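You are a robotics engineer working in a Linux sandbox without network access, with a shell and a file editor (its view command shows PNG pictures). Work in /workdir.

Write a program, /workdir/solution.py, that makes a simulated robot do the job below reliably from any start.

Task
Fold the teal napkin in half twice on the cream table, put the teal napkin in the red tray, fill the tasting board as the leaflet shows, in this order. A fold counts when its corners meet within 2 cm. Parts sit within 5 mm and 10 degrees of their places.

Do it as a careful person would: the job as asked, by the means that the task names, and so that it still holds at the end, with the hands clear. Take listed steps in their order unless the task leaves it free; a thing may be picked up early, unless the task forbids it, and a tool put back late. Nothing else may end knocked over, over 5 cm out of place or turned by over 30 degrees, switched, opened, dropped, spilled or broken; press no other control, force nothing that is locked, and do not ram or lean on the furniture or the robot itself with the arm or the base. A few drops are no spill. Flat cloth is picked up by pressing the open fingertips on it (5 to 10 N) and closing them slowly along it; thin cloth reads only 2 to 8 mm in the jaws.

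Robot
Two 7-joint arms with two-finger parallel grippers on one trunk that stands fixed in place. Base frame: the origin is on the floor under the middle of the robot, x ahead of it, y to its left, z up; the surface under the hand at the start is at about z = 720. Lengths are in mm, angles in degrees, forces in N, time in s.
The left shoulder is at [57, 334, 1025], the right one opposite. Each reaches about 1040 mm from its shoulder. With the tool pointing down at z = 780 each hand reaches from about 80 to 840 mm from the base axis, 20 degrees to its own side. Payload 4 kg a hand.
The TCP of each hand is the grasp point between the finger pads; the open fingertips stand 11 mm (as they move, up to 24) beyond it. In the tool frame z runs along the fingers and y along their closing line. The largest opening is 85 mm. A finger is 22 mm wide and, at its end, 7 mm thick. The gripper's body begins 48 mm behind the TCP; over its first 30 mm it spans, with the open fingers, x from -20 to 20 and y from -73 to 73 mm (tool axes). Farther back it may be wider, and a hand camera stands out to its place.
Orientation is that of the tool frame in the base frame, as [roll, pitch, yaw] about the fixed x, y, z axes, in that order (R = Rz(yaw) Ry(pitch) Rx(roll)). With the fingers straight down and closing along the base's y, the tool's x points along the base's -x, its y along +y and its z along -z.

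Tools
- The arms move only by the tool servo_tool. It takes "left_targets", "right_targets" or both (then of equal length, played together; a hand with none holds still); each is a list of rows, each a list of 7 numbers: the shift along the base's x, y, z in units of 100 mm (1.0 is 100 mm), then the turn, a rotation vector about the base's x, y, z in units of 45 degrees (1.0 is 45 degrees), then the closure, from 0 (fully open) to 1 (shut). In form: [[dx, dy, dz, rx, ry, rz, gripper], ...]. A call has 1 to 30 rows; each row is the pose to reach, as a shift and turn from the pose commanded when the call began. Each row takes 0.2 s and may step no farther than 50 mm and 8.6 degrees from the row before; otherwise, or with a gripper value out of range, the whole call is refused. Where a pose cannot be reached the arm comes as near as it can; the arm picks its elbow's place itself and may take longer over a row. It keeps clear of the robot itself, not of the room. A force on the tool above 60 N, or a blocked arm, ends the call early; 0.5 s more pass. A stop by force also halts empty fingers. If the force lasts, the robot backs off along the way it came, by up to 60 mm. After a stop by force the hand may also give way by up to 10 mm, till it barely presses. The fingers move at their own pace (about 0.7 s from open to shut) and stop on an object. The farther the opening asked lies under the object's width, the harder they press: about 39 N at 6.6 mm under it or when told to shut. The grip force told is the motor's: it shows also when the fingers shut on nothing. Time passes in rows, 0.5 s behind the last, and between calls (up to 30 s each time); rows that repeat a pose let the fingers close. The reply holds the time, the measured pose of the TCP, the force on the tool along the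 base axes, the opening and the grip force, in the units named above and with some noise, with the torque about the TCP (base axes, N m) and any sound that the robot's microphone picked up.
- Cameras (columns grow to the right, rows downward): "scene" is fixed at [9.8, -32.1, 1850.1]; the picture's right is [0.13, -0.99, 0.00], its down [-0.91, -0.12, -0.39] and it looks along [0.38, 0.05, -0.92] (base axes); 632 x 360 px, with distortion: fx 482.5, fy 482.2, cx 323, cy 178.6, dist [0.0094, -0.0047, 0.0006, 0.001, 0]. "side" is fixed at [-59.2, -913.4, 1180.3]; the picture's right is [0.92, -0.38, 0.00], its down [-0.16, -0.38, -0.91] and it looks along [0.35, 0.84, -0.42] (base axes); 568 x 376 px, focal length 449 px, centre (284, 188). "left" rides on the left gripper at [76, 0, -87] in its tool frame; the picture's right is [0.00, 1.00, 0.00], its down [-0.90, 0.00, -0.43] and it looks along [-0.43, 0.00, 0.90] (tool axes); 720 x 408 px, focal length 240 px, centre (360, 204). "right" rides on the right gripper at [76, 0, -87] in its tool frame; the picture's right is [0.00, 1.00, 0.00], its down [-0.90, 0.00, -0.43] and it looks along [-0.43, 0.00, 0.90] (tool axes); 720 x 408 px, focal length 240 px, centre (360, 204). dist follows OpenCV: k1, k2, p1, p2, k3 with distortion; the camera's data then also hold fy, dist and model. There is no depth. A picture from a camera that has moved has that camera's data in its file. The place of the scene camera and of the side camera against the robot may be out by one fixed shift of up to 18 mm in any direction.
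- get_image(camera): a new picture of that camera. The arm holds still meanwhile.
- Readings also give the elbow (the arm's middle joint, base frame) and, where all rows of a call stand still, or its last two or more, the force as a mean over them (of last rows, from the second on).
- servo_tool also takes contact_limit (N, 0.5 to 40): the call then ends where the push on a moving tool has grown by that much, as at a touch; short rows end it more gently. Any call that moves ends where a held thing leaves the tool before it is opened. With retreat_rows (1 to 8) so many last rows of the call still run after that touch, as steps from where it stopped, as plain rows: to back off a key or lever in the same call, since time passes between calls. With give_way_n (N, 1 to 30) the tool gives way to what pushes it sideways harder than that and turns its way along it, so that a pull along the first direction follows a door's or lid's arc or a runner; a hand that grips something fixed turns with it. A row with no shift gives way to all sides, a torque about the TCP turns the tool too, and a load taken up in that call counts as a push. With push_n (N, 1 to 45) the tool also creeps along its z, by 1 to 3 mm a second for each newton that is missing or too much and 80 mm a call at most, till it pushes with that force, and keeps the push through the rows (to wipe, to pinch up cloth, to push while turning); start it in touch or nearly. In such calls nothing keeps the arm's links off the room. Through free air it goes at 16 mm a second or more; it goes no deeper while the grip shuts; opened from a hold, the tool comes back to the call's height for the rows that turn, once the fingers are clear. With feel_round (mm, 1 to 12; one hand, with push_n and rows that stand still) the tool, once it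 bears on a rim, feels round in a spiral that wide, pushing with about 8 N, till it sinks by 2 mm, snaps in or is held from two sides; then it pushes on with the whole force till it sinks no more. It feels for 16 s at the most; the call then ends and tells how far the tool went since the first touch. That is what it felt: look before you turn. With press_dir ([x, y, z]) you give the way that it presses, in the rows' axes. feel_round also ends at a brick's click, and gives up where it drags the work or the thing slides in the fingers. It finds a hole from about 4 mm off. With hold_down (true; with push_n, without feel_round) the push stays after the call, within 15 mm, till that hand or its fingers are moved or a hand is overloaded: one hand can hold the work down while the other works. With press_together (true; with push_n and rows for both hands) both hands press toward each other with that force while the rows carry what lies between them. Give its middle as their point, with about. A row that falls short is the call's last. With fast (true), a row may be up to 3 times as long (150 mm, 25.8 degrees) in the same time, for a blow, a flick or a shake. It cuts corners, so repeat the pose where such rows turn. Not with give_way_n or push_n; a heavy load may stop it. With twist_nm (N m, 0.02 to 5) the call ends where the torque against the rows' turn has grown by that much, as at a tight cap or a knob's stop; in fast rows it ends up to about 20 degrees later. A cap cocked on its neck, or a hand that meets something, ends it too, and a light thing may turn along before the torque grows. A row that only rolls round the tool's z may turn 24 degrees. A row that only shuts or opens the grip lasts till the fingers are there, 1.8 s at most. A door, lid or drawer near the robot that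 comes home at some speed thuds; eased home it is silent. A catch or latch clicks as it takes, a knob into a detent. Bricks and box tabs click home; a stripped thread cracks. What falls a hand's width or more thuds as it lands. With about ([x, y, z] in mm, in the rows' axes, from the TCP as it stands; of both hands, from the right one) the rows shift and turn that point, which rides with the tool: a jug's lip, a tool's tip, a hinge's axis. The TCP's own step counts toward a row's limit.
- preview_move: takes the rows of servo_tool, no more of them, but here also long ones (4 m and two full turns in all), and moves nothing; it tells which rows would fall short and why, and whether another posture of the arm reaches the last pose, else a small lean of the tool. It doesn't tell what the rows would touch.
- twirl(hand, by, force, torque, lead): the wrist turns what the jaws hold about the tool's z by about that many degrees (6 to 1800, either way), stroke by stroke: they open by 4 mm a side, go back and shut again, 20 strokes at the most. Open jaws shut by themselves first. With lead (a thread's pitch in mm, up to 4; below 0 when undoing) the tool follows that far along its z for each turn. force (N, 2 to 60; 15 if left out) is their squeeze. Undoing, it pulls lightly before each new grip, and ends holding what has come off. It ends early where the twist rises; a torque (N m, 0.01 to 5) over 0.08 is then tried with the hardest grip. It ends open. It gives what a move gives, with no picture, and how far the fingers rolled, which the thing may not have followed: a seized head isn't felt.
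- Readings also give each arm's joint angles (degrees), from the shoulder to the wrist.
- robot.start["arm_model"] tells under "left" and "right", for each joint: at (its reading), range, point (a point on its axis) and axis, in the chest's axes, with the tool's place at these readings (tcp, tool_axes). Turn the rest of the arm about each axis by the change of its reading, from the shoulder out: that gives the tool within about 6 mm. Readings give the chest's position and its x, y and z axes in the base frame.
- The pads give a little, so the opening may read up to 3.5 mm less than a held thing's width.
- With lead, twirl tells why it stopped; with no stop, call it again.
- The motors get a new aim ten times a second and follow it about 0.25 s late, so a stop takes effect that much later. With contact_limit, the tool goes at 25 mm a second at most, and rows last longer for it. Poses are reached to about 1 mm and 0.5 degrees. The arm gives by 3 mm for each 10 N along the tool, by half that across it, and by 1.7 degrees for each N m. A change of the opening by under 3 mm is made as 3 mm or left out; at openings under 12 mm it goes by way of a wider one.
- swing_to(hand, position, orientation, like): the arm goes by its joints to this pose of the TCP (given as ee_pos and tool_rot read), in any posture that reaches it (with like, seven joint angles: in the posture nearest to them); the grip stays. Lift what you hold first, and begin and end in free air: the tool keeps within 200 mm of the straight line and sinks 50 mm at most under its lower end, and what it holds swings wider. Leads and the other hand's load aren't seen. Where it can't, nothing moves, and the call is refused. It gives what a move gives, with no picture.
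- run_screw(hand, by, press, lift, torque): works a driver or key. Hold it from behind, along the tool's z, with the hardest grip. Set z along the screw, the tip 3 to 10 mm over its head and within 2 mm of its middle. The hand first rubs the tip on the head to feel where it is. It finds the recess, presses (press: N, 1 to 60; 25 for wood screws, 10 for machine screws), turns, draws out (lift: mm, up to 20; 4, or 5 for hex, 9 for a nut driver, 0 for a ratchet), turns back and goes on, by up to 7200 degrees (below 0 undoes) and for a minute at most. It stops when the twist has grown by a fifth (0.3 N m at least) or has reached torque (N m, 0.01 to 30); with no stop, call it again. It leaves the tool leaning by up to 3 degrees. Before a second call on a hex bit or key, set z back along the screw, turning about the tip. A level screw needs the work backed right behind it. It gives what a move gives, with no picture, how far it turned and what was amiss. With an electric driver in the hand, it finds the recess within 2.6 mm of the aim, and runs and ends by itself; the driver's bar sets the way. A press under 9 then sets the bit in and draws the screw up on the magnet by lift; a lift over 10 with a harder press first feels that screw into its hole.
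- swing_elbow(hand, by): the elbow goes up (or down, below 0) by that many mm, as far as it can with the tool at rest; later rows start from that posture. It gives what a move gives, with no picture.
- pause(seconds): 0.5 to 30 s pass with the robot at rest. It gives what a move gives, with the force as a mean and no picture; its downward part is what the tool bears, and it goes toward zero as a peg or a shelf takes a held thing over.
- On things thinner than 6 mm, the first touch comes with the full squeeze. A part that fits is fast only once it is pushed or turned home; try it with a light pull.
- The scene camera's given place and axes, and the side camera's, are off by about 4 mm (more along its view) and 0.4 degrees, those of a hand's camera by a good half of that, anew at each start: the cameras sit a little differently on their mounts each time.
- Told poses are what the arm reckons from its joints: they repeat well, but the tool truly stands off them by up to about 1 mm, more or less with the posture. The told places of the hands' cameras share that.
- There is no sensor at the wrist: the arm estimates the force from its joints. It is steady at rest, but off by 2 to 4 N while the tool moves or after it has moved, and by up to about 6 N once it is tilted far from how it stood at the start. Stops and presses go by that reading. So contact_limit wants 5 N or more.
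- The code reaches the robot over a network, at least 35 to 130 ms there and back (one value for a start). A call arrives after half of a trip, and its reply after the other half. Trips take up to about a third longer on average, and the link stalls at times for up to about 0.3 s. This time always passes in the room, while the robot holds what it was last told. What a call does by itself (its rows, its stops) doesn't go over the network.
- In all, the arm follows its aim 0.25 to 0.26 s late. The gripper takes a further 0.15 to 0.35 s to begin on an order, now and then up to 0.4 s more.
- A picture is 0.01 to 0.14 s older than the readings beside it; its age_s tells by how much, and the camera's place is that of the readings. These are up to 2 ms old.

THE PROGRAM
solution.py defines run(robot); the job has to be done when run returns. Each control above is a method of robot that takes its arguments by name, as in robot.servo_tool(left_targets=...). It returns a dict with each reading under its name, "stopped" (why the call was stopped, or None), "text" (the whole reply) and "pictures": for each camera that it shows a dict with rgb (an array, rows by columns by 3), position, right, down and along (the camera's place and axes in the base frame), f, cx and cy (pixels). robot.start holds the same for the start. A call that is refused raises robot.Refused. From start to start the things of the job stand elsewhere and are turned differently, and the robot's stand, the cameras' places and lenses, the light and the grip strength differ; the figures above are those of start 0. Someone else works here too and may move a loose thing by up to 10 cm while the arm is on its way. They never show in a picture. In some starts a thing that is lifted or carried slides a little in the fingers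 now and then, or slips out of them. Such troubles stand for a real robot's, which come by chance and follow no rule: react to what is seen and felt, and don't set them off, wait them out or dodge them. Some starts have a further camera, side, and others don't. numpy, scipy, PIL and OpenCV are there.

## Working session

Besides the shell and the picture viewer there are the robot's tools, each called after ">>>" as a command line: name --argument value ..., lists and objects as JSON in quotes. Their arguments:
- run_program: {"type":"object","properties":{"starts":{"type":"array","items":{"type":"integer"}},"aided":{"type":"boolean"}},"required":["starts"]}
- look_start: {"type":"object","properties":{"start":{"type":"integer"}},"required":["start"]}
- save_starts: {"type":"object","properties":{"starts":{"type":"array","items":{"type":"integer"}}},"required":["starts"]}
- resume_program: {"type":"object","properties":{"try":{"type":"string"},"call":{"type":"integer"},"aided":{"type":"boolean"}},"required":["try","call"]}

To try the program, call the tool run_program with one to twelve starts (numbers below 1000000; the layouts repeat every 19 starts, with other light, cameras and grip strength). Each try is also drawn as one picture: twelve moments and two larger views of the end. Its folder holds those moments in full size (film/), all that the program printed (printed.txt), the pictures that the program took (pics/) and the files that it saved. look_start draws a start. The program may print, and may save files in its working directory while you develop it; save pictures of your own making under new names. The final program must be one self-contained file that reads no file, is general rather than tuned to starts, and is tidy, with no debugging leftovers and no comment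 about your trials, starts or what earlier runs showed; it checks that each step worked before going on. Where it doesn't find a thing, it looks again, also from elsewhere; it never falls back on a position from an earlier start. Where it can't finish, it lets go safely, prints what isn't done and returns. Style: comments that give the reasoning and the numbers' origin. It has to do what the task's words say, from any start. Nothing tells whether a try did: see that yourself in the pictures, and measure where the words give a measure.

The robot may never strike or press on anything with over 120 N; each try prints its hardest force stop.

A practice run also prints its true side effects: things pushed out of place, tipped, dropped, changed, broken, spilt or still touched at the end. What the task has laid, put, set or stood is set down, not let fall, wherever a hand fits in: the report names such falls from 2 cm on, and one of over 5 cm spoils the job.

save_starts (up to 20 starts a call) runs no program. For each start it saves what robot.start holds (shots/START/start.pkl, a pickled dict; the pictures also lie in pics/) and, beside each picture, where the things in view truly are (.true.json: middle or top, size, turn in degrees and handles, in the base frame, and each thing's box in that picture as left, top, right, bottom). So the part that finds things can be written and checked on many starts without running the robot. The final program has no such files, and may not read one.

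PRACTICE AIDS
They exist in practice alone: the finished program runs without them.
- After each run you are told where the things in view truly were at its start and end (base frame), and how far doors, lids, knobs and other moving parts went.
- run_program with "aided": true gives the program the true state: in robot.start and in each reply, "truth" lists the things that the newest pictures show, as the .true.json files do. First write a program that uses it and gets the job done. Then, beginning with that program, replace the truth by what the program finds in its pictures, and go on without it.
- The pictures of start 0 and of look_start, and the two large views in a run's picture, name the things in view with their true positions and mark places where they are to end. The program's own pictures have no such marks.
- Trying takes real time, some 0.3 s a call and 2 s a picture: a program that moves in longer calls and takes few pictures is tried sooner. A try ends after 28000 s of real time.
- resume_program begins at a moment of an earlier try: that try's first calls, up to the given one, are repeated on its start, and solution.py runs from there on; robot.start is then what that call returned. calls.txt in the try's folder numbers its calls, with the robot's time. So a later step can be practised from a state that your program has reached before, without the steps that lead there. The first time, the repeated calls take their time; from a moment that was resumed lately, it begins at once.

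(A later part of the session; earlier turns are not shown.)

```bash
cd /workdir; cat src/e_cloth.py src/f_tray.py src/h_run.py
```

```text
class Cloth:
    """Looks at the napkin, pinches it, and trails it over the table."""

    def __init__(self, job, centre):
        self.job, self.arms, self.room = job, job.arms, job.room
        self.centre = centre   # where the napkin was last seen or laid
        self.body = {}         # for each grip: the bearing in which the cloth leaves it, less the hand's yaw
        self.grip = {}         # for each grip on a corner: its depth and opening

    def outline(self, hand, z=TABLE + 1):
        return Outline(self.arms.picture(hand), self.room, z)

    def look(self, height=480.0, yaw=-90.0, z=TABLE + 1):
        """The whole outline, from the right hand's camera."""
        self.job.park("left")
        for attempt in range(4):
            outline = Outline(self.job.view("right", self.centre, height + 50 * attempt, yaw), self.room, z)
            if outline.area:
                moved, self.centre = norm(outline.centre - self.centre), outline.centre
                if outline.whole and (moved < 60 or attempt):
                    break
        if not outline.area:
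            raise GiveUp("the napkin is not to be seen")
        dbg.cloth('look', outline)  #D
        return outline

    def pinch_pose(self, hand, xy, ridge, opening=PINCH_OPENING, turn=0.0):
        """The hand's pose for a ridge at xy along the bearing `ridge`, with room to turn by `turn` afterwards.

        It leans, about the closing line, only where it could not reach or would come too near to something.
        """
        options = []
        for half in (0, 180):
            yaw = self.arms.allowed_yaw(hand, xy, ridge + half)
            strain = max(abs(yaw + t - self.arms.middle_yaw(hand, xy)) for t in (0, turn))
            for lean in range(-36, 37, 3):
                pose = Pose(at(xy, TABLE + 11 * np.sin(np.radians(abs(lean)))), yaw, lean * heading(yaw), opening)
                pose.p -= tip_reach(opening) * pose.axes[:, 2]
                if self.arms.reaches(hand, pose) and self.job.gap(hand, pose) > 2:
                    cost = max(strain - 120, 0) + 3 * max(12 - self.job.gap(hand, pose), 0) + abs(lean)
                    options.append((cost + 0.03 * abs(yaw - self.arms.yaw[hand]), pose))
        if not options:
            raise Setback("no hand can get at the napkin there")
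        return min(options, key=lambda option: option[0])[1]

    def touch(self, hand, pose):
        """Sets the fingertips down on the cloth; gives the pose in which they bear on it."""
        self.job.go({hand: pose.shifted(9 * UP)}, step=30)
        self.arms.move({hand: pose.shifted(-8 * UP)}, step=4, contact_limit=5)
        return self.arms.pose(hand)

    def press(self, rows, force=PINCH_FORCE):
        self.arms.play(rows, push_n=force, press_dir=[0, 0, -1])

    def tighten(self, hands, layers, force=PINCH_FORCE):
        """Jaws that have stopped on a wad stay weak; it unrolls when they ease off and shut again."""
        arms = self.arms
        for ease in (6, 10, 14):
            loose = [hand for hand in hands if arms.width(hand) > 2 * LAYER * layers + 1.2 or arms.squeeze(hand) < 12]
            if loose:
                dbg.log('    wad', dbg.ws())  #D
                self.press({hand: [arms.pose(hand).but(opening=o) for o in (arms.width(hand) + ease, 0)] for hand in loose}, force)
                dbg.log('    again', dbg.ws())  #D

    def pinch(self, hand, pose, body, layers=2, force=PINCH_FORCE):
        """Presses the open fingertips on the cloth and shuts them slowly along it; tells whether they hold a ridge."""
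        now = self.touch(hand, pose)
        self.press({hand: [now.but(opening=pose.opening * part) for part in (1, 0.85, 0.7, 0.5, 0.3, 0.15, 0, 0)]}, force)
        self.tighten([hand], layers, force)
        self.job.go({hand: self.arms.pose(hand).shifted(6 * UP)}, step=3)
        self.body[hand] = body - pose.yaw
        dbg.log('  pinch', hand, now.p, round(now.yaw), now.lean.round(), 'op', pose.opening, 'w', self.arms.width(hand), self.arms.squeeze(hand))  #D
        if self.arms.width(hand) > 1.05:   # two layers read 1.5 to 2 mm; less is only a fringe
            return True
        self.job.go({hand: [self.arms.pose(hand).but(opening=pose.opening), pose.shifted(40 * UP)]}, step=15)
        return False

    def pinch_at(self, hand, pose, body):
        """Pinches at a place on a hem, a little deeper in and wider each time that it fails."""
        for attempt in range(3):
            if self.pinch(hand, pose.shifted(at(3 * attempt * heading(body), 0)).but(opening=pose.opening + 5 * attempt), body):
                return
        raise Setback("the fingers shut on no cloth")

    def pinch_layers(self, grips, layers):
        """Pinches flat layers with one hand or with both at once, which raises one straight ridge between them."""
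        arms, todo = self.arms, dict(grips)
        for attempt in range(3):
            self.job.go({hand: [pose.shifted(9 * UP), pose.shifted(3 * UP)] for hand, pose in todo.items()}, step=30)
            self.press({hand: [arms.pose(hand).but(opening=pose.opening * min(part, 1)) for part in np.linspace(4 / 3, 0, 13)]
                        for hand, pose in todo.items()})
            dbg.log('  pinched', dbg.ws())  #D
            self.tighten(todo, layers)
            todo = {hand: pose.but(opening=min(pose.opening + 7, FULL_OPEN)) for hand, pose in todo.items()
                    if arms.width(hand) < 2 * LAYER * min(layers, 2) - 0.55}
            if not todo:
                return
            self.press({hand: [arms.pose(hand).but(opening=o) for o in np.linspace(12, pose.opening - 9, 5)] for hand, pose in todo.items()})
            self.job.go({hand: arms.pose(hand).shifted(14 * UP) for hand in todo})
        raise Setback("the fingers do not get all layers of the napkin")

    def take_corner(self, hand, corner, grip=FREE_CORNER, turn=0.0, single=False):
        """Finds a corner again from close by and pinches a ridge along its bisector, which leaves no crease in a hem.

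        With `single` it wants the upper layer alone: the less room between the fingers, the fewer layers rise.
        """
        depth, opening = grip
        for attempt in range(3):
            pose = self.pinch_pose(hand, corner.p + depth * corner.inward, bearing(corner.inward), opening, turn)
            self.job.travel(hand, pose.shifted(100 * UP))
            corner = self.outline(hand).corner_like(corner, 70)
            if corner is None:
                raise Setback("the napkin's corner is no longer where it was")
            body, self.grip[hand] = bearing(corner.inward), (depth, opening)
            pose = self.pinch_pose(hand, corner.p + depth * corner.inward, body, opening, turn)
            if not self.pinch(hand, pose, body):
                depth, opening = depth + 12, opening + 10
            elif single and attempt < 2 and self.arms.width(hand) > 2 * LAYER + 1.1:
                self.iron(hand, pose, opening + 4)
                depth, opening = max(depth - 8, 16), opening - 8
            else:
                return
        raise Setback("the fingers shut on no cloth")

    def iron(self, hand, pose, opening=PINCH_OPENING + 14):
        """A pinch in reverse: opening under pressure, the fingertips draw a ridge or a crease flat."""
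        now = self.touch(hand, pose.but(opening=0.0))
        self.press({hand: [now.but(opening=opening * part) for part in (0, 0.2, 0.4, 0.6, 0.8, 1, 1, 1)]})
        now = self.arms.pose(hand)
        self.job.go({hand: [now.shifted(10 * UP), now.shifted(50 * UP)]}, step=14)

    def uncurl(self, hand, corner):
        """Strokes a curled tip outwards and presses it flat; it is met near its end, or the whole cloth would slide."""
        pose = self.pinch_pose(hand, corner.p + 7 * corner.inward, bearing(corner.inward) + 90, 0.0)
        self.job.travel(hand, pose.shifted(at(30 * corner.inward, 40)))
        self.job.go({hand: [pose.shifted(at(30 * corner.inward, 10)), pose.shifted(at(9 * corner.inward, 8))]}, step=12)
        self.arms.move({hand: [pose.shifted(2 * UP), pose.shifted(-8 * UP)]}, step=4, contact_limit=5)
        self.job.go({hand: pose.shifted(40 * UP)}, step=20)

    def holds(self, hand):
        """Empty jaws shut to nothing."""
        return self.arms.opening[hand] < 1 and self.arms.width(hand) > 0.45

    def tips(self, hand):
        pose = self.arms.pose(hand)
        return pose.p + TIP * pose.axes[:, 2]

    def carry(self, ways, **options):
        stopped = self.arms.move(ways, **options)
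        if stopped or not all(self.holds(hand) for hand in ways):
            raise Setback(stopped or "the napkin slipped from the fingers")

    def held_at(self, hand, point, body):
        """The pose with the fingertips at `point` and the cloth leaving them along the bearing `body`."""
        middle = self.arms.middle_yaw(hand, point)
        yaw = np.clip(self.arms.allowed_yaw(hand, point, body - self.body[hand]), middle - 155, middle + 155)
        return self.job.fingertips_at(hand, point, yaw, 0.0)

    def over_table(self, longest, shortest, low):
        """A course for `trail` that lays cloth of a length between the two given down on the table.

        The lower end first brushes the table over a shallow ramp, which turns it backwards; then the hands sink a
        little less than they advance, which keeps the cloth taut.
        """
        run = 15 + 1.1 * (shortest - 46 - low)
        return [(run + 2 * (longest - shortest + 48), longest + 8), (run, shortest - 40), (15, low + 6), (0, low)]

    def over_edge(self, length, x, low):
        """A course for `trail` that dips the cloth beyond the table's near edge and draws it over that edge up to x.

        The table is too slippery to turn back a tip that touches down pointing forwards, but the edge always does.
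        """
        edge = self.room.near_edge
        dip = x - max(edge - 40, (edge + STAND[0]) / 2)
        return [(dip, length + STAND[1] - TABLE + 20), (dip, length - 75), (x - edge - 45, 85), (15, low + 12), (0, low)]

    def trail(self, ends, way, course):
        """Lifts the napkin until it hangs free, then lays it down behind hands that go along `way`.

        `ends` holds each hand's last pose; `course` lists how far back from there, and how high, the fingertips are.
        """
        arms, hands = self.arms, list(ends)
        last = {hand: pose.p + TIP * pose.axes[:, 2] for hand, pose in ends.items()}

        def pose(hand, point, like):
            return self.job.in_reach(hand, like.but(p=point - TIP * like.axes[:, 2]))

        def on_course(hand, back, height):
            return pose(hand, at(last[hand][:2] - back * way, max(TABLE + height, last[hand][2])), ends[hand].but(lean=upright[hand]))

        # Up over the cloth's own middle, so that it sweeps nothing; then across, two hands swinging round each other.
        upright = {hand: end.lean * (abs(unit(end.lean) @ way) < 0.5) for hand, end in ends.items()}
        now = {hand: self.tips(hand) for hand in hands}
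        first = {hand: last[hand][:2] - course[0][0] * way for hand in hands}
        here, there = (np.mean([points[hand][:2] for hand in hands], axis=0) for points in (now, first))
        over, top = (here + self.centre) / 2, TABLE + course[0][1] + 20
        ways = {}
        for hand in hands:
            start, arm, final = arms.pose(hand), now[hand][:2] - here, first[hand] - there
            ways[hand] = [start.shifted(25 * UP), pose(hand, at(over + arm, max(top, now[hand][2] + 25)), start)]
            for t in (1 / 3, 2 / 3, 1):
                side = heading(bearing(arm) + t * wrap(bearing(final) - bearing(arm))) * (norm(arm) + t * (norm(final) - norm(arm)))
                like = start.towards(ends[hand].but(lean=upright[hand]), t)
                ways[hand].append(pose(hand, at(over + t * (there - over) + side, top), like))
        self.carry({hand: poses[:1] for hand, poses in ways.items()}, step=10)
        self.carry({hand: poses[1:] for hand, poses in ways.items()}, step=30, rest=4)
        dbg.truth('hang', 'scene')  #D
        # Reach may ask for another lean halfway along a leg than at its ends.
        points = [np.array(a) + t * (np.array(b) - a) for a, b in zip(course, course[1:]) for t in (0, 0.5)]
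        self.carry({hand: [on_course(hand, *point) for point in points] + [ends[hand]] for hand in hands}, step=22)
        self.centre = np.mean([point[:2] for point in last.values()], axis=0) - way * course[0][1] / 2

    def let_go(self, wipes):
        """Opens the fingers and wipes each pair away by its vector, which lays the ridge over instead of hooking it."""
        now = {hand: self.arms.pose(hand).but(opening=40.0) for hand in wipes}
        self.arms.move(now, rest=2)
        self.arms.move({hand: [pose.shifted(at(wipes[hand], 0)), pose.shifted(at(1.2 * wipes[hand], 70))]
                        for hand, pose in now.items()}, step=14)

    def floor(self, xy):
        """The lowest height at which opening fingertips stay clear of what stands at xy."""
        return max([TABLE + 6] + [TABLE + box.height + 8 for box in self.room.solids() if box.distance(np.array(xy[:2])) < 40])

    def put_down(self, over):
        """Lets go of whatever the hands still hold; if it hangs, they first lay it down by the place `over`."""
        holding = [hand for hand in HANDS if self.holds(hand)]
        for hand in set(HANDS) - set(holding):
            if self.arms.opening[hand] < 30:
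                self.let_go({hand: np.zeros(2)})
            self.job.park(hand)
        if holding:
            now = {hand: self.tips(hand) for hand in holding}
            if max(point[2] for point in now.values()) > TABLE + 70:
                shift, ways = over - np.mean(list(now.values()), axis=0)[:2], {}
                for hand, point in now.items():
                    end, yaw = point[:2] + shift, self.arms.pose(hand).yaw
                    ways[hand] = [self.job.fingertips_at(hand, p, yaw, 0.0)
                                  for p in (point + 30 * UP, at(end, point[2] + 30), at(end, self.floor(end) + 25))]
                self.arms.move(ways, step=25)
                self.centre = over
            self.let_go({hand: np.zeros(2) for hand in holding})


class Tray:
    """Slides the tray out of the napkin's way and back again, with the right hand."""

    def __init__(self, job, scout):
        self.job, self.arms, self.room, self.scout = job, job.arms, job.room, scout
        self.moved = np.zeros(2)

    def look(self):
        self.job.park("left")
        return self.scout.confirm("tray", self.job.view("right", self.room.things["tray"].centre, 330, -90))

    def slide(self, by, napkin):
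        """Shuts the fingers on the middle of a wall that is handy and far from the napkin, and draws the tray along."""
        tray, options = self.look(), []
        for k in range(4):
            out = heading(tray.yaw + 90 * k)
            place = tray.centre + 112 * out
            yaw = self.arms.allowed_yaw("right", place, bearing(out) + 90, 180)
            pose = self.job.fingertips_at("right", at(place, TABLE + 8), yaw, 30.0)
            cost = 3 * norm(pose.lean) + max(190 - norm(place - napkin), 0) + 0.05 * norm(place - self.arms.SHOULDER["right"][:2])
            options.append((cost + 100 * (not self.arms.reaches("right", pose.shifted(at(by, 0)))), pose))
        pose = min(options, key=lambda option: option[0])[1]
        self.job.travel("right", pose.shifted(30 * UP))
        self.job.go({"right": pose}, step=6, contact_limit=10)
        self.job.go({"right": pose.but(opening=0.0)}, rest=3)
        self.arms.move({"right": pose.but(opening=0.0).shifted(at(by, 0))}, step=25)
        now = self.arms.pose("right").but(opening=30.0)
        tray.centre, self.moved = tray.centre + (now.p - pose.p)[:2], self.moved + (now.p - pose.p)[:2]
        self.arms.move({"right": now}, rest=2)
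        self.job.go({"right": now.shifted(70 * UP)})
        self.look()

    def slide_to(self, moved, napkin):
        def action():
            if norm(moved - self.moved) > 15:
                self.slide(moved - self.moved, napkin)
        self.job.retry(action, self.recover)

    def recover(self):
        self.job.lift("right")
        self.scout.search("tray")

    def clear_away(self, area, napkin):
        """Takes the shortest shift that leaves 45 mm round an area and keeps the tray on the table."""
        shifts = lattice(np.arange(-150, 151, 10), np.arange(-350, 1, 10), [0])[:, :2]
        rim = self.room.things["tray"].place(frames((230, 230), [0], 0, 9)[:, :2] * 1.02)
        rims, lengths = rim + shifts[:, None], np.linalg.norm(shifts, axis=1)
        overhang = np.maximum(self.room.table.distance(rims).max(1) - max(self.room.table.distance(rim).max(), -20), 0)
        self.slide_to(shifts[np.argmin(lengths + 10 * np.maximum(45 - area.distance(rims).min(1), 0) + 30 * overhang)], napkin)


# --------------------------------------------------------------------- job

def run(robot):
    job = Job(Arms(robot), Room())
    scout = Scout(job)
    tray, parts, undone = Tray(job, scout), Parts(job, scout), []

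    def attempt(what, action):
        try:
            action()
            dbg.log('DONE', what, job.arms.reply['clock'], dbg.now())  #D
            return True
        except GiveUp as why:
            undone.append(f"{what}: {why}")
            dbg.log('GIVEUP', undone[-1])  #D
            return False

    def make_room():
        napkin.centre = scout.survey().centre
        napkin.choose_spot()
        tray.clear_away(napkin.work_area(), napkin.centre)

    def set_tasters_aside():
        try:
            parts.clear_away(napkin.spot)
        finally:
            parts.put_back()

    napkin = Napkin(job, None)
    if attempt("the whole job", make_room):
        if dbg.var('napkin', 1):  #D
         attempt("clearing the table", set_tasters_aside)
         if attempt("folding the napkin", napkin.fold_twice):
            attempt("putting the napkin in the tray", lambda: job.retry(lambda: napkin.into_tray(tray.look()), tray.recover))
        attempt("putting the tray back", lambda: tray.slide_to(np.zeros(2), napkin.centre))
        if dbg.var('board', 1):  #D
         attempt("filling the board", lambda: undone.extend(parts.fill()))
        for hand in HANDS:
            attempt(f"clearing the {hand} hand", lambda: job.park(hand))
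    dbg.truth('END', 'scene')  #D
    print("Not done: " + "; ".join(undone) if undone else "The job is done.")
```

```bash
cd /workdir; sed -n 1,215p src/f_napkin.py
```

```text
class Napkin(Cloth):
    """Spreads the napkin, folds it twice and lays it in the tray."""

    def __init__(self, job, centre):
        super().__init__(job, centre)
        self.spine = None   # once it is folded twice: the direction from its middle to the last fold
        self.spot = None    # the square of free table on which it is to lie flat
        self.tail = None    # where a corner lies that is known to be a true one
        self.tried = []     # places in the heap that were no good to start from
        self.relaid = 0
        self.deadline = 1400.0

    def choose_spot(self):
        """Chooses the square nearest to the robot's middle that leaves room for the hands beside the board and rack.

        The tray and the tasters can be moved out of its way; it gives way to the tasters where that costs little.
        """
        x, rim = max(self.room.near_edge + SIDE / 2 + 20, 450.0), np.linspace(-1, 1, 15) * SIDE / 2

        def leftmost(without, room):
            for y in np.arange(-20.0, -400, -5):
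                hem = np.stack([x + rim, np.full(len(rim), y + SIDE / 2)], 1)
                if all(self.room.gap(hem - [0, inside], without).min() > room for inside in (0, 70, 140)):
                    break
            return y

        y, generous = leftmost(FLAVOURS + ("tray",), 55), leftmost(("tray",), 55)
        self.spot = Box((x, generous if generous > max(y - 70, -190) else y), 0, (SIDE, SIDE), 0)
        dbg.log('spot', self.spot.centre)  #D

    def work_area(self):
        """The spot and the strip between it and the table's near edge."""
        strip = self.spot.centre[0] - SIDE / 2 - self.room.near_edge
        return Box(self.spot.centre - [strip / 2, 0], 0, (SIDE + strip, SIDE), 0)

    # ---- spreading

    def look_left(self, over, height=340.0):
        return Outline(self.job.view("left", over, height, 180), self.room)

    def fan_out(self):
        """Trails the napkin from the right hand, so that the corner farthest from it lies free at the tail."""
        spot, length = self.spot, np.sqrt(2) * SIDE - 15 - self.grip["right"][0]
        tail = np.array([445.0, spot.centre[1] + 50])   # no farther out, or the left hand could not reach it
        end = self.held_at("right", at(tail - [0, length + 10], TABLE + 55), 90)
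        self.trail({"right": end}, -spot.axes[1], self.over_table(length, length, 55))
        outline = self.look_left(tail - [0, 80])
        dbg.cloth('fan', outline, self.tips("right"))  #D
        return outline

    def take_hem(self, tail):
        """Pinches a hem of the tail's corner; gives the span of cloth between the hands, and that hem's skew to it."""
        # The far hem is the better one: the larger flap then comes to lie on top.
        k = max((0, 1), key=lambda k: min(tail.lengths[k], 100) + 15 * np.sign(tail.legs[k][0] - tail.legs[1 - k][0]))
        inward = perp(tail.legs[k]) * np.sign(perp(tail.legs[k]) @ tail.inward)
        along = np.clip(tail.lengths[k] - 25, 50, 110)
        pose = self.pinch_pose("left", tail.p + along * tail.legs[k] + HEM_DEPTH * inward, bearing(inward))
        self.job.travel("left", pose.shifted(60 * UP))
        self.pinch_at("left", pose, bearing(inward))
        # What the fingers cover and gather does not count.
        inset = self.grip["right"][0] / np.sqrt(2)
        span = np.hypot(SIDE - along - PINCH_OPENING / 2 - inset, SIDE - HEM_DEPTH - 11 - inset) - 8
        dbg.log('  hem', k, np.round(tail.lengths), 'span', round(span))  #D
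        return span, 30 * np.sign(perp(self.tips("right")[:2] - pose.p[:2]) @ inward)

    def tent(self, tail):
        """Trails the napkin from the right hand's corner and from the tail; it falls into two flaps, each with a corner.

        Held by a hem of the tail, the flaps are unequal, and the larger one's corner stands out as a single layer.
        But a sharp tail is folded along its diagonal, with its two hems on each other, and is held by its tip.
        """
        if 65 < tail.angle < 115 and max(tail.lengths) > 75:
            (span, skew), flap = self.take_hem(tail), 0.78 * SIDE
        else:
            self.take_corner("left", tail, HEAP_CORNER)
            span = min(norm(self.tips("left") - self.tips("right")) + 12, np.sqrt(2) * SIDE - self.grip["left"][0] - self.grip["right"][0])
            skew, flap = 0, 0.73 * SIDE
            dbg.log('  tip span', round(span))  #D
        left = np.array([self.room.near_edge + 330, self.spot.centre[1] + 115 + 25 * (not skew)])
        right = left - [0, span]
        self.trail({"left": self.held_at("left", at(left, self.floor(left) + 12), -90 + skew),
                    "right": self.held_at("right", at(right, self.floor(right) + 12), 90 + 7 * bool(skew))},
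                   heading(0), self.over_edge(flap, left[0], 18))
        self.let_go({"left": 15 * heading(0)})
        outline = self.look_left(left - [110, 0.4 * span])
        dbg.cloth('tent', outline, self.tips("right"))  #D
        return outline

    def open_out(self, corner):
        """Starts from one corner, lays a neighbour of it open, and trails the napkin flat by two corners."""
        self.take_corner("right", corner, HEAP_CORNER)
        outline, held = self.fan_out(), self.tips("right")
        tail = max(outline.corners, key=lambda c: norm(c.p - held[:2]), default=None)
        if tail is None:
            raise Setback("the napkin did not trail out")
        if norm(at(tail.p, TABLE) - held) < 1.1 * SIDE:
            self.tail = tail.p   # what the hand holds is no corner, but what hung lowest is one
            raise Setback("the first grip was not on a corner")
        outline, held = self.tent(tail), self.tips("right")
        tail = max(outline.corners, key=lambda c: norm(c.p - held[:2]), default=tail)
        found = [c for c in outline.corners if 0.68 * SIDE < norm(at(c.p, TABLE) - held) < 1.05 * SIDE
                 and abs(c.angle - 88) < 24 and c.misses(held) < 28 and min(c.lengths) > 20]
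        if not found:
            self.tail = tail.p
            raise Setback("no second corner shows")
        corner = min(found, key=lambda c: abs(c.angle - 90) + c.misses(held) - 0.3 * min(*c.lengths, 50))
        sign = np.sign(perp(corner.p - held[:2]) @ corner.inward)
        # A tail that lies clean belongs to a large flap underneath, whose face is not the one that the hand holds.
        if self.hem_faults(tail, corner) < 25 and min(tail.lengths) > 45:
            self.let_go({"right": 20 * heading(-90)})
            self.lay_flat(tail, corner, sign)
        else:
            self.take_corner("left", corner, FREE_CORNER, 90 - bearing(corner.p - held[:2]), single=True)
            self.lay_flat(None, None, sign)

    def lay_flat(self, left, right, sign):
        """Takes the two ends of a hem and trails the napkin onto the spot: away from the robot if sign is 1."""
        ends = {}
        if left:
            turn = wrap(90 - bearing(left.p - right.p))
            self.job.travel("left", self.job.camera_over("left", left.p + [0, 60], 300, 180))
            self.take_corner("right", right, turn=turn)
            self.take_corner("left", left, turn=turn)
        dbg.log('  flat', bool(left), sign)  #D
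        for hand, side in zip(HANDS, (1, -1)):
            # Each ridge shortens the hem between the hands by about a sixth of the opening that gathered it.
            (depth, opening), outward = self.grip[hand], np.array([sign, side])
            end = self.spot.place(outward * (SIDE / 2 - depth / np.sqrt(2) - np.array([0, opening / 6])))
            ends[hand] = self.held_at(hand, at(end, TABLE + 10), bearing(-outward))
        length = SIDE - 22
        course = self.over_edge(length, end[0], 10) if sign > 0 else self.over_table(length, length, 10)
        self.trail(ends, sign * self.spot.axes[0], course)
        dbg.truth('trailed', 'scene')  #D
        for hand, pose in ends.items():
            self.iron(hand, pose.shifted(-8 * UP))

    @staticmethod
    def hem_faults(a, b):
        """How far, in degrees and millimetres, two corners are from being the ends of one open hem."""
        length = norm(a.p - b.p)
        return abs(a.angle - 90) + abs(b.angle - 90) + a.misses(b.p) + b.misses(a.p) + a.blunt + b.blunt + max(abs(length - SIDE + 5) - 10, 0)

    def neighbours(self, outline):
        """The two corners that are most surely the ends of one hem, as `lay_flat` takes them; or None."""
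        pairs = []
        for a in outline.corners:
            for b in outline.corners:
                way = a.p - b.p
                if way[1] > -60 and self.hem_faults(a, b) < 60:
                    short = sum(max(60 - length, 0) for length in a.lengths + b.lengths)
                    sign = np.sign(perp(way) @ (outline.centre - a.p))
                    cost = self.hem_faults(a, b) + 0.3 * short + 0.2 * abs(wrap(bearing(way) - 90)) - 15 * sign
                    pairs.append((cost, a, b, sign))
        return min(pairs, key=lambda pair: pair[0])[1:] if pairs and outline.area > 0.55 * SIDE ** 2 else None

    def first_corner(self, outline):
        """A true corner is sharp, has straight legs and stands far out of the heap."""
        usual = 75 if outline.area < 0.3 * SIDE ** 2 else 88   # in a heap the corners are arched and look sharper

        def merit(c):
            again = any(norm(c.p - place) < 25 for place in self.tried)
            return min(*c.lengths, 40) + norm(c.p - outline.centre) - abs(c.angle - usual) - 2 * c.blunt + 0.4 * c.p[1] - 200 * again

        corner = max(outline.corners, key=merit, default=None)
        if corner is None:
            corner = Corner(outline.points[np.argmax(outline.points[:, 1])], (heading(-45), heading(-135)), (0, 0))
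        self.tried.append(corner.p)
        return corner

    def spread(self):
        """Works until the napkin lies flat; gives its corners."""
        smoothed = 0
        while self.arms.reply["clock"] < self.deadline:
            outline = self.look()
            corners = outline.square(0)
            dbg.limit()  #D
            try:
                if corners and smoothed < 2 and self.smooth(corners, smoothed):
                    smoothed += 1
                    continue
                # The longer it has taken, the more creases there are that no handling will take out.
                flaw = 6 + len(self.tried) + self.relaid
                if corners and all(a.blunt < flaw and norm(a.p - b.p) > SIDE - 13 - flaw for a, b in zip(corners, corners[1:] + corners[:1])):
                    return corners
                pair, smoothed = self.neighbours(outline), 0
                tail, self.tail = self.tail is not None and outline.corner_near(self.tail, 25), None
                if pair:
                    self.relaid += 2
                    self.lay_flat(*pair)
                else:
                    self.open_out(tail or self.first_corner(outline))
            except Setback as why:
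                dbg.log('SETBACK', why)  #D
                self.put_down(self.spot.centre)
        raise GiveUp("the napkin would not lie flat")

    def smooth(self, corners, again):
        """Flattens creased and curled corners and stretches the shorter diagonal; tells whether there was need.

        Wrinkles along one diagonal shorten the other, and no folds can bring the corners of a rhombus together.
        """
        faulty = [(hand, c) for hand, c in zip(("right", "right", "left", "left"), corners) if c.angle < 80 or c.blunt > 4.5]
        for hand, corner in faulty:
            dbg.log('  smooth', hand, round(corner.angle), round(corner.blunt, 1))  #D
            if corner.blunt > 4.5:
                self.uncurl(hand, corner)
            else:
                pose = self.pinch_pose(hand, corner.p + 30 * corner.inward, bearing(corner.inward))
                self.job.travel(hand, pose.but(opening=0.0).shifted(35 * UP))
                self.iron(hand, pose)
        shorter, longer = sorted([[("right", corners[0].p), ("left", corners[2].p)], [("left", corners[3].p), ("right", corners[1].p)]],
                                 key=lambda pair: norm(pair[0][1] - pair[1][1]))
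        (holder, near), (puller, far) = shorter
```

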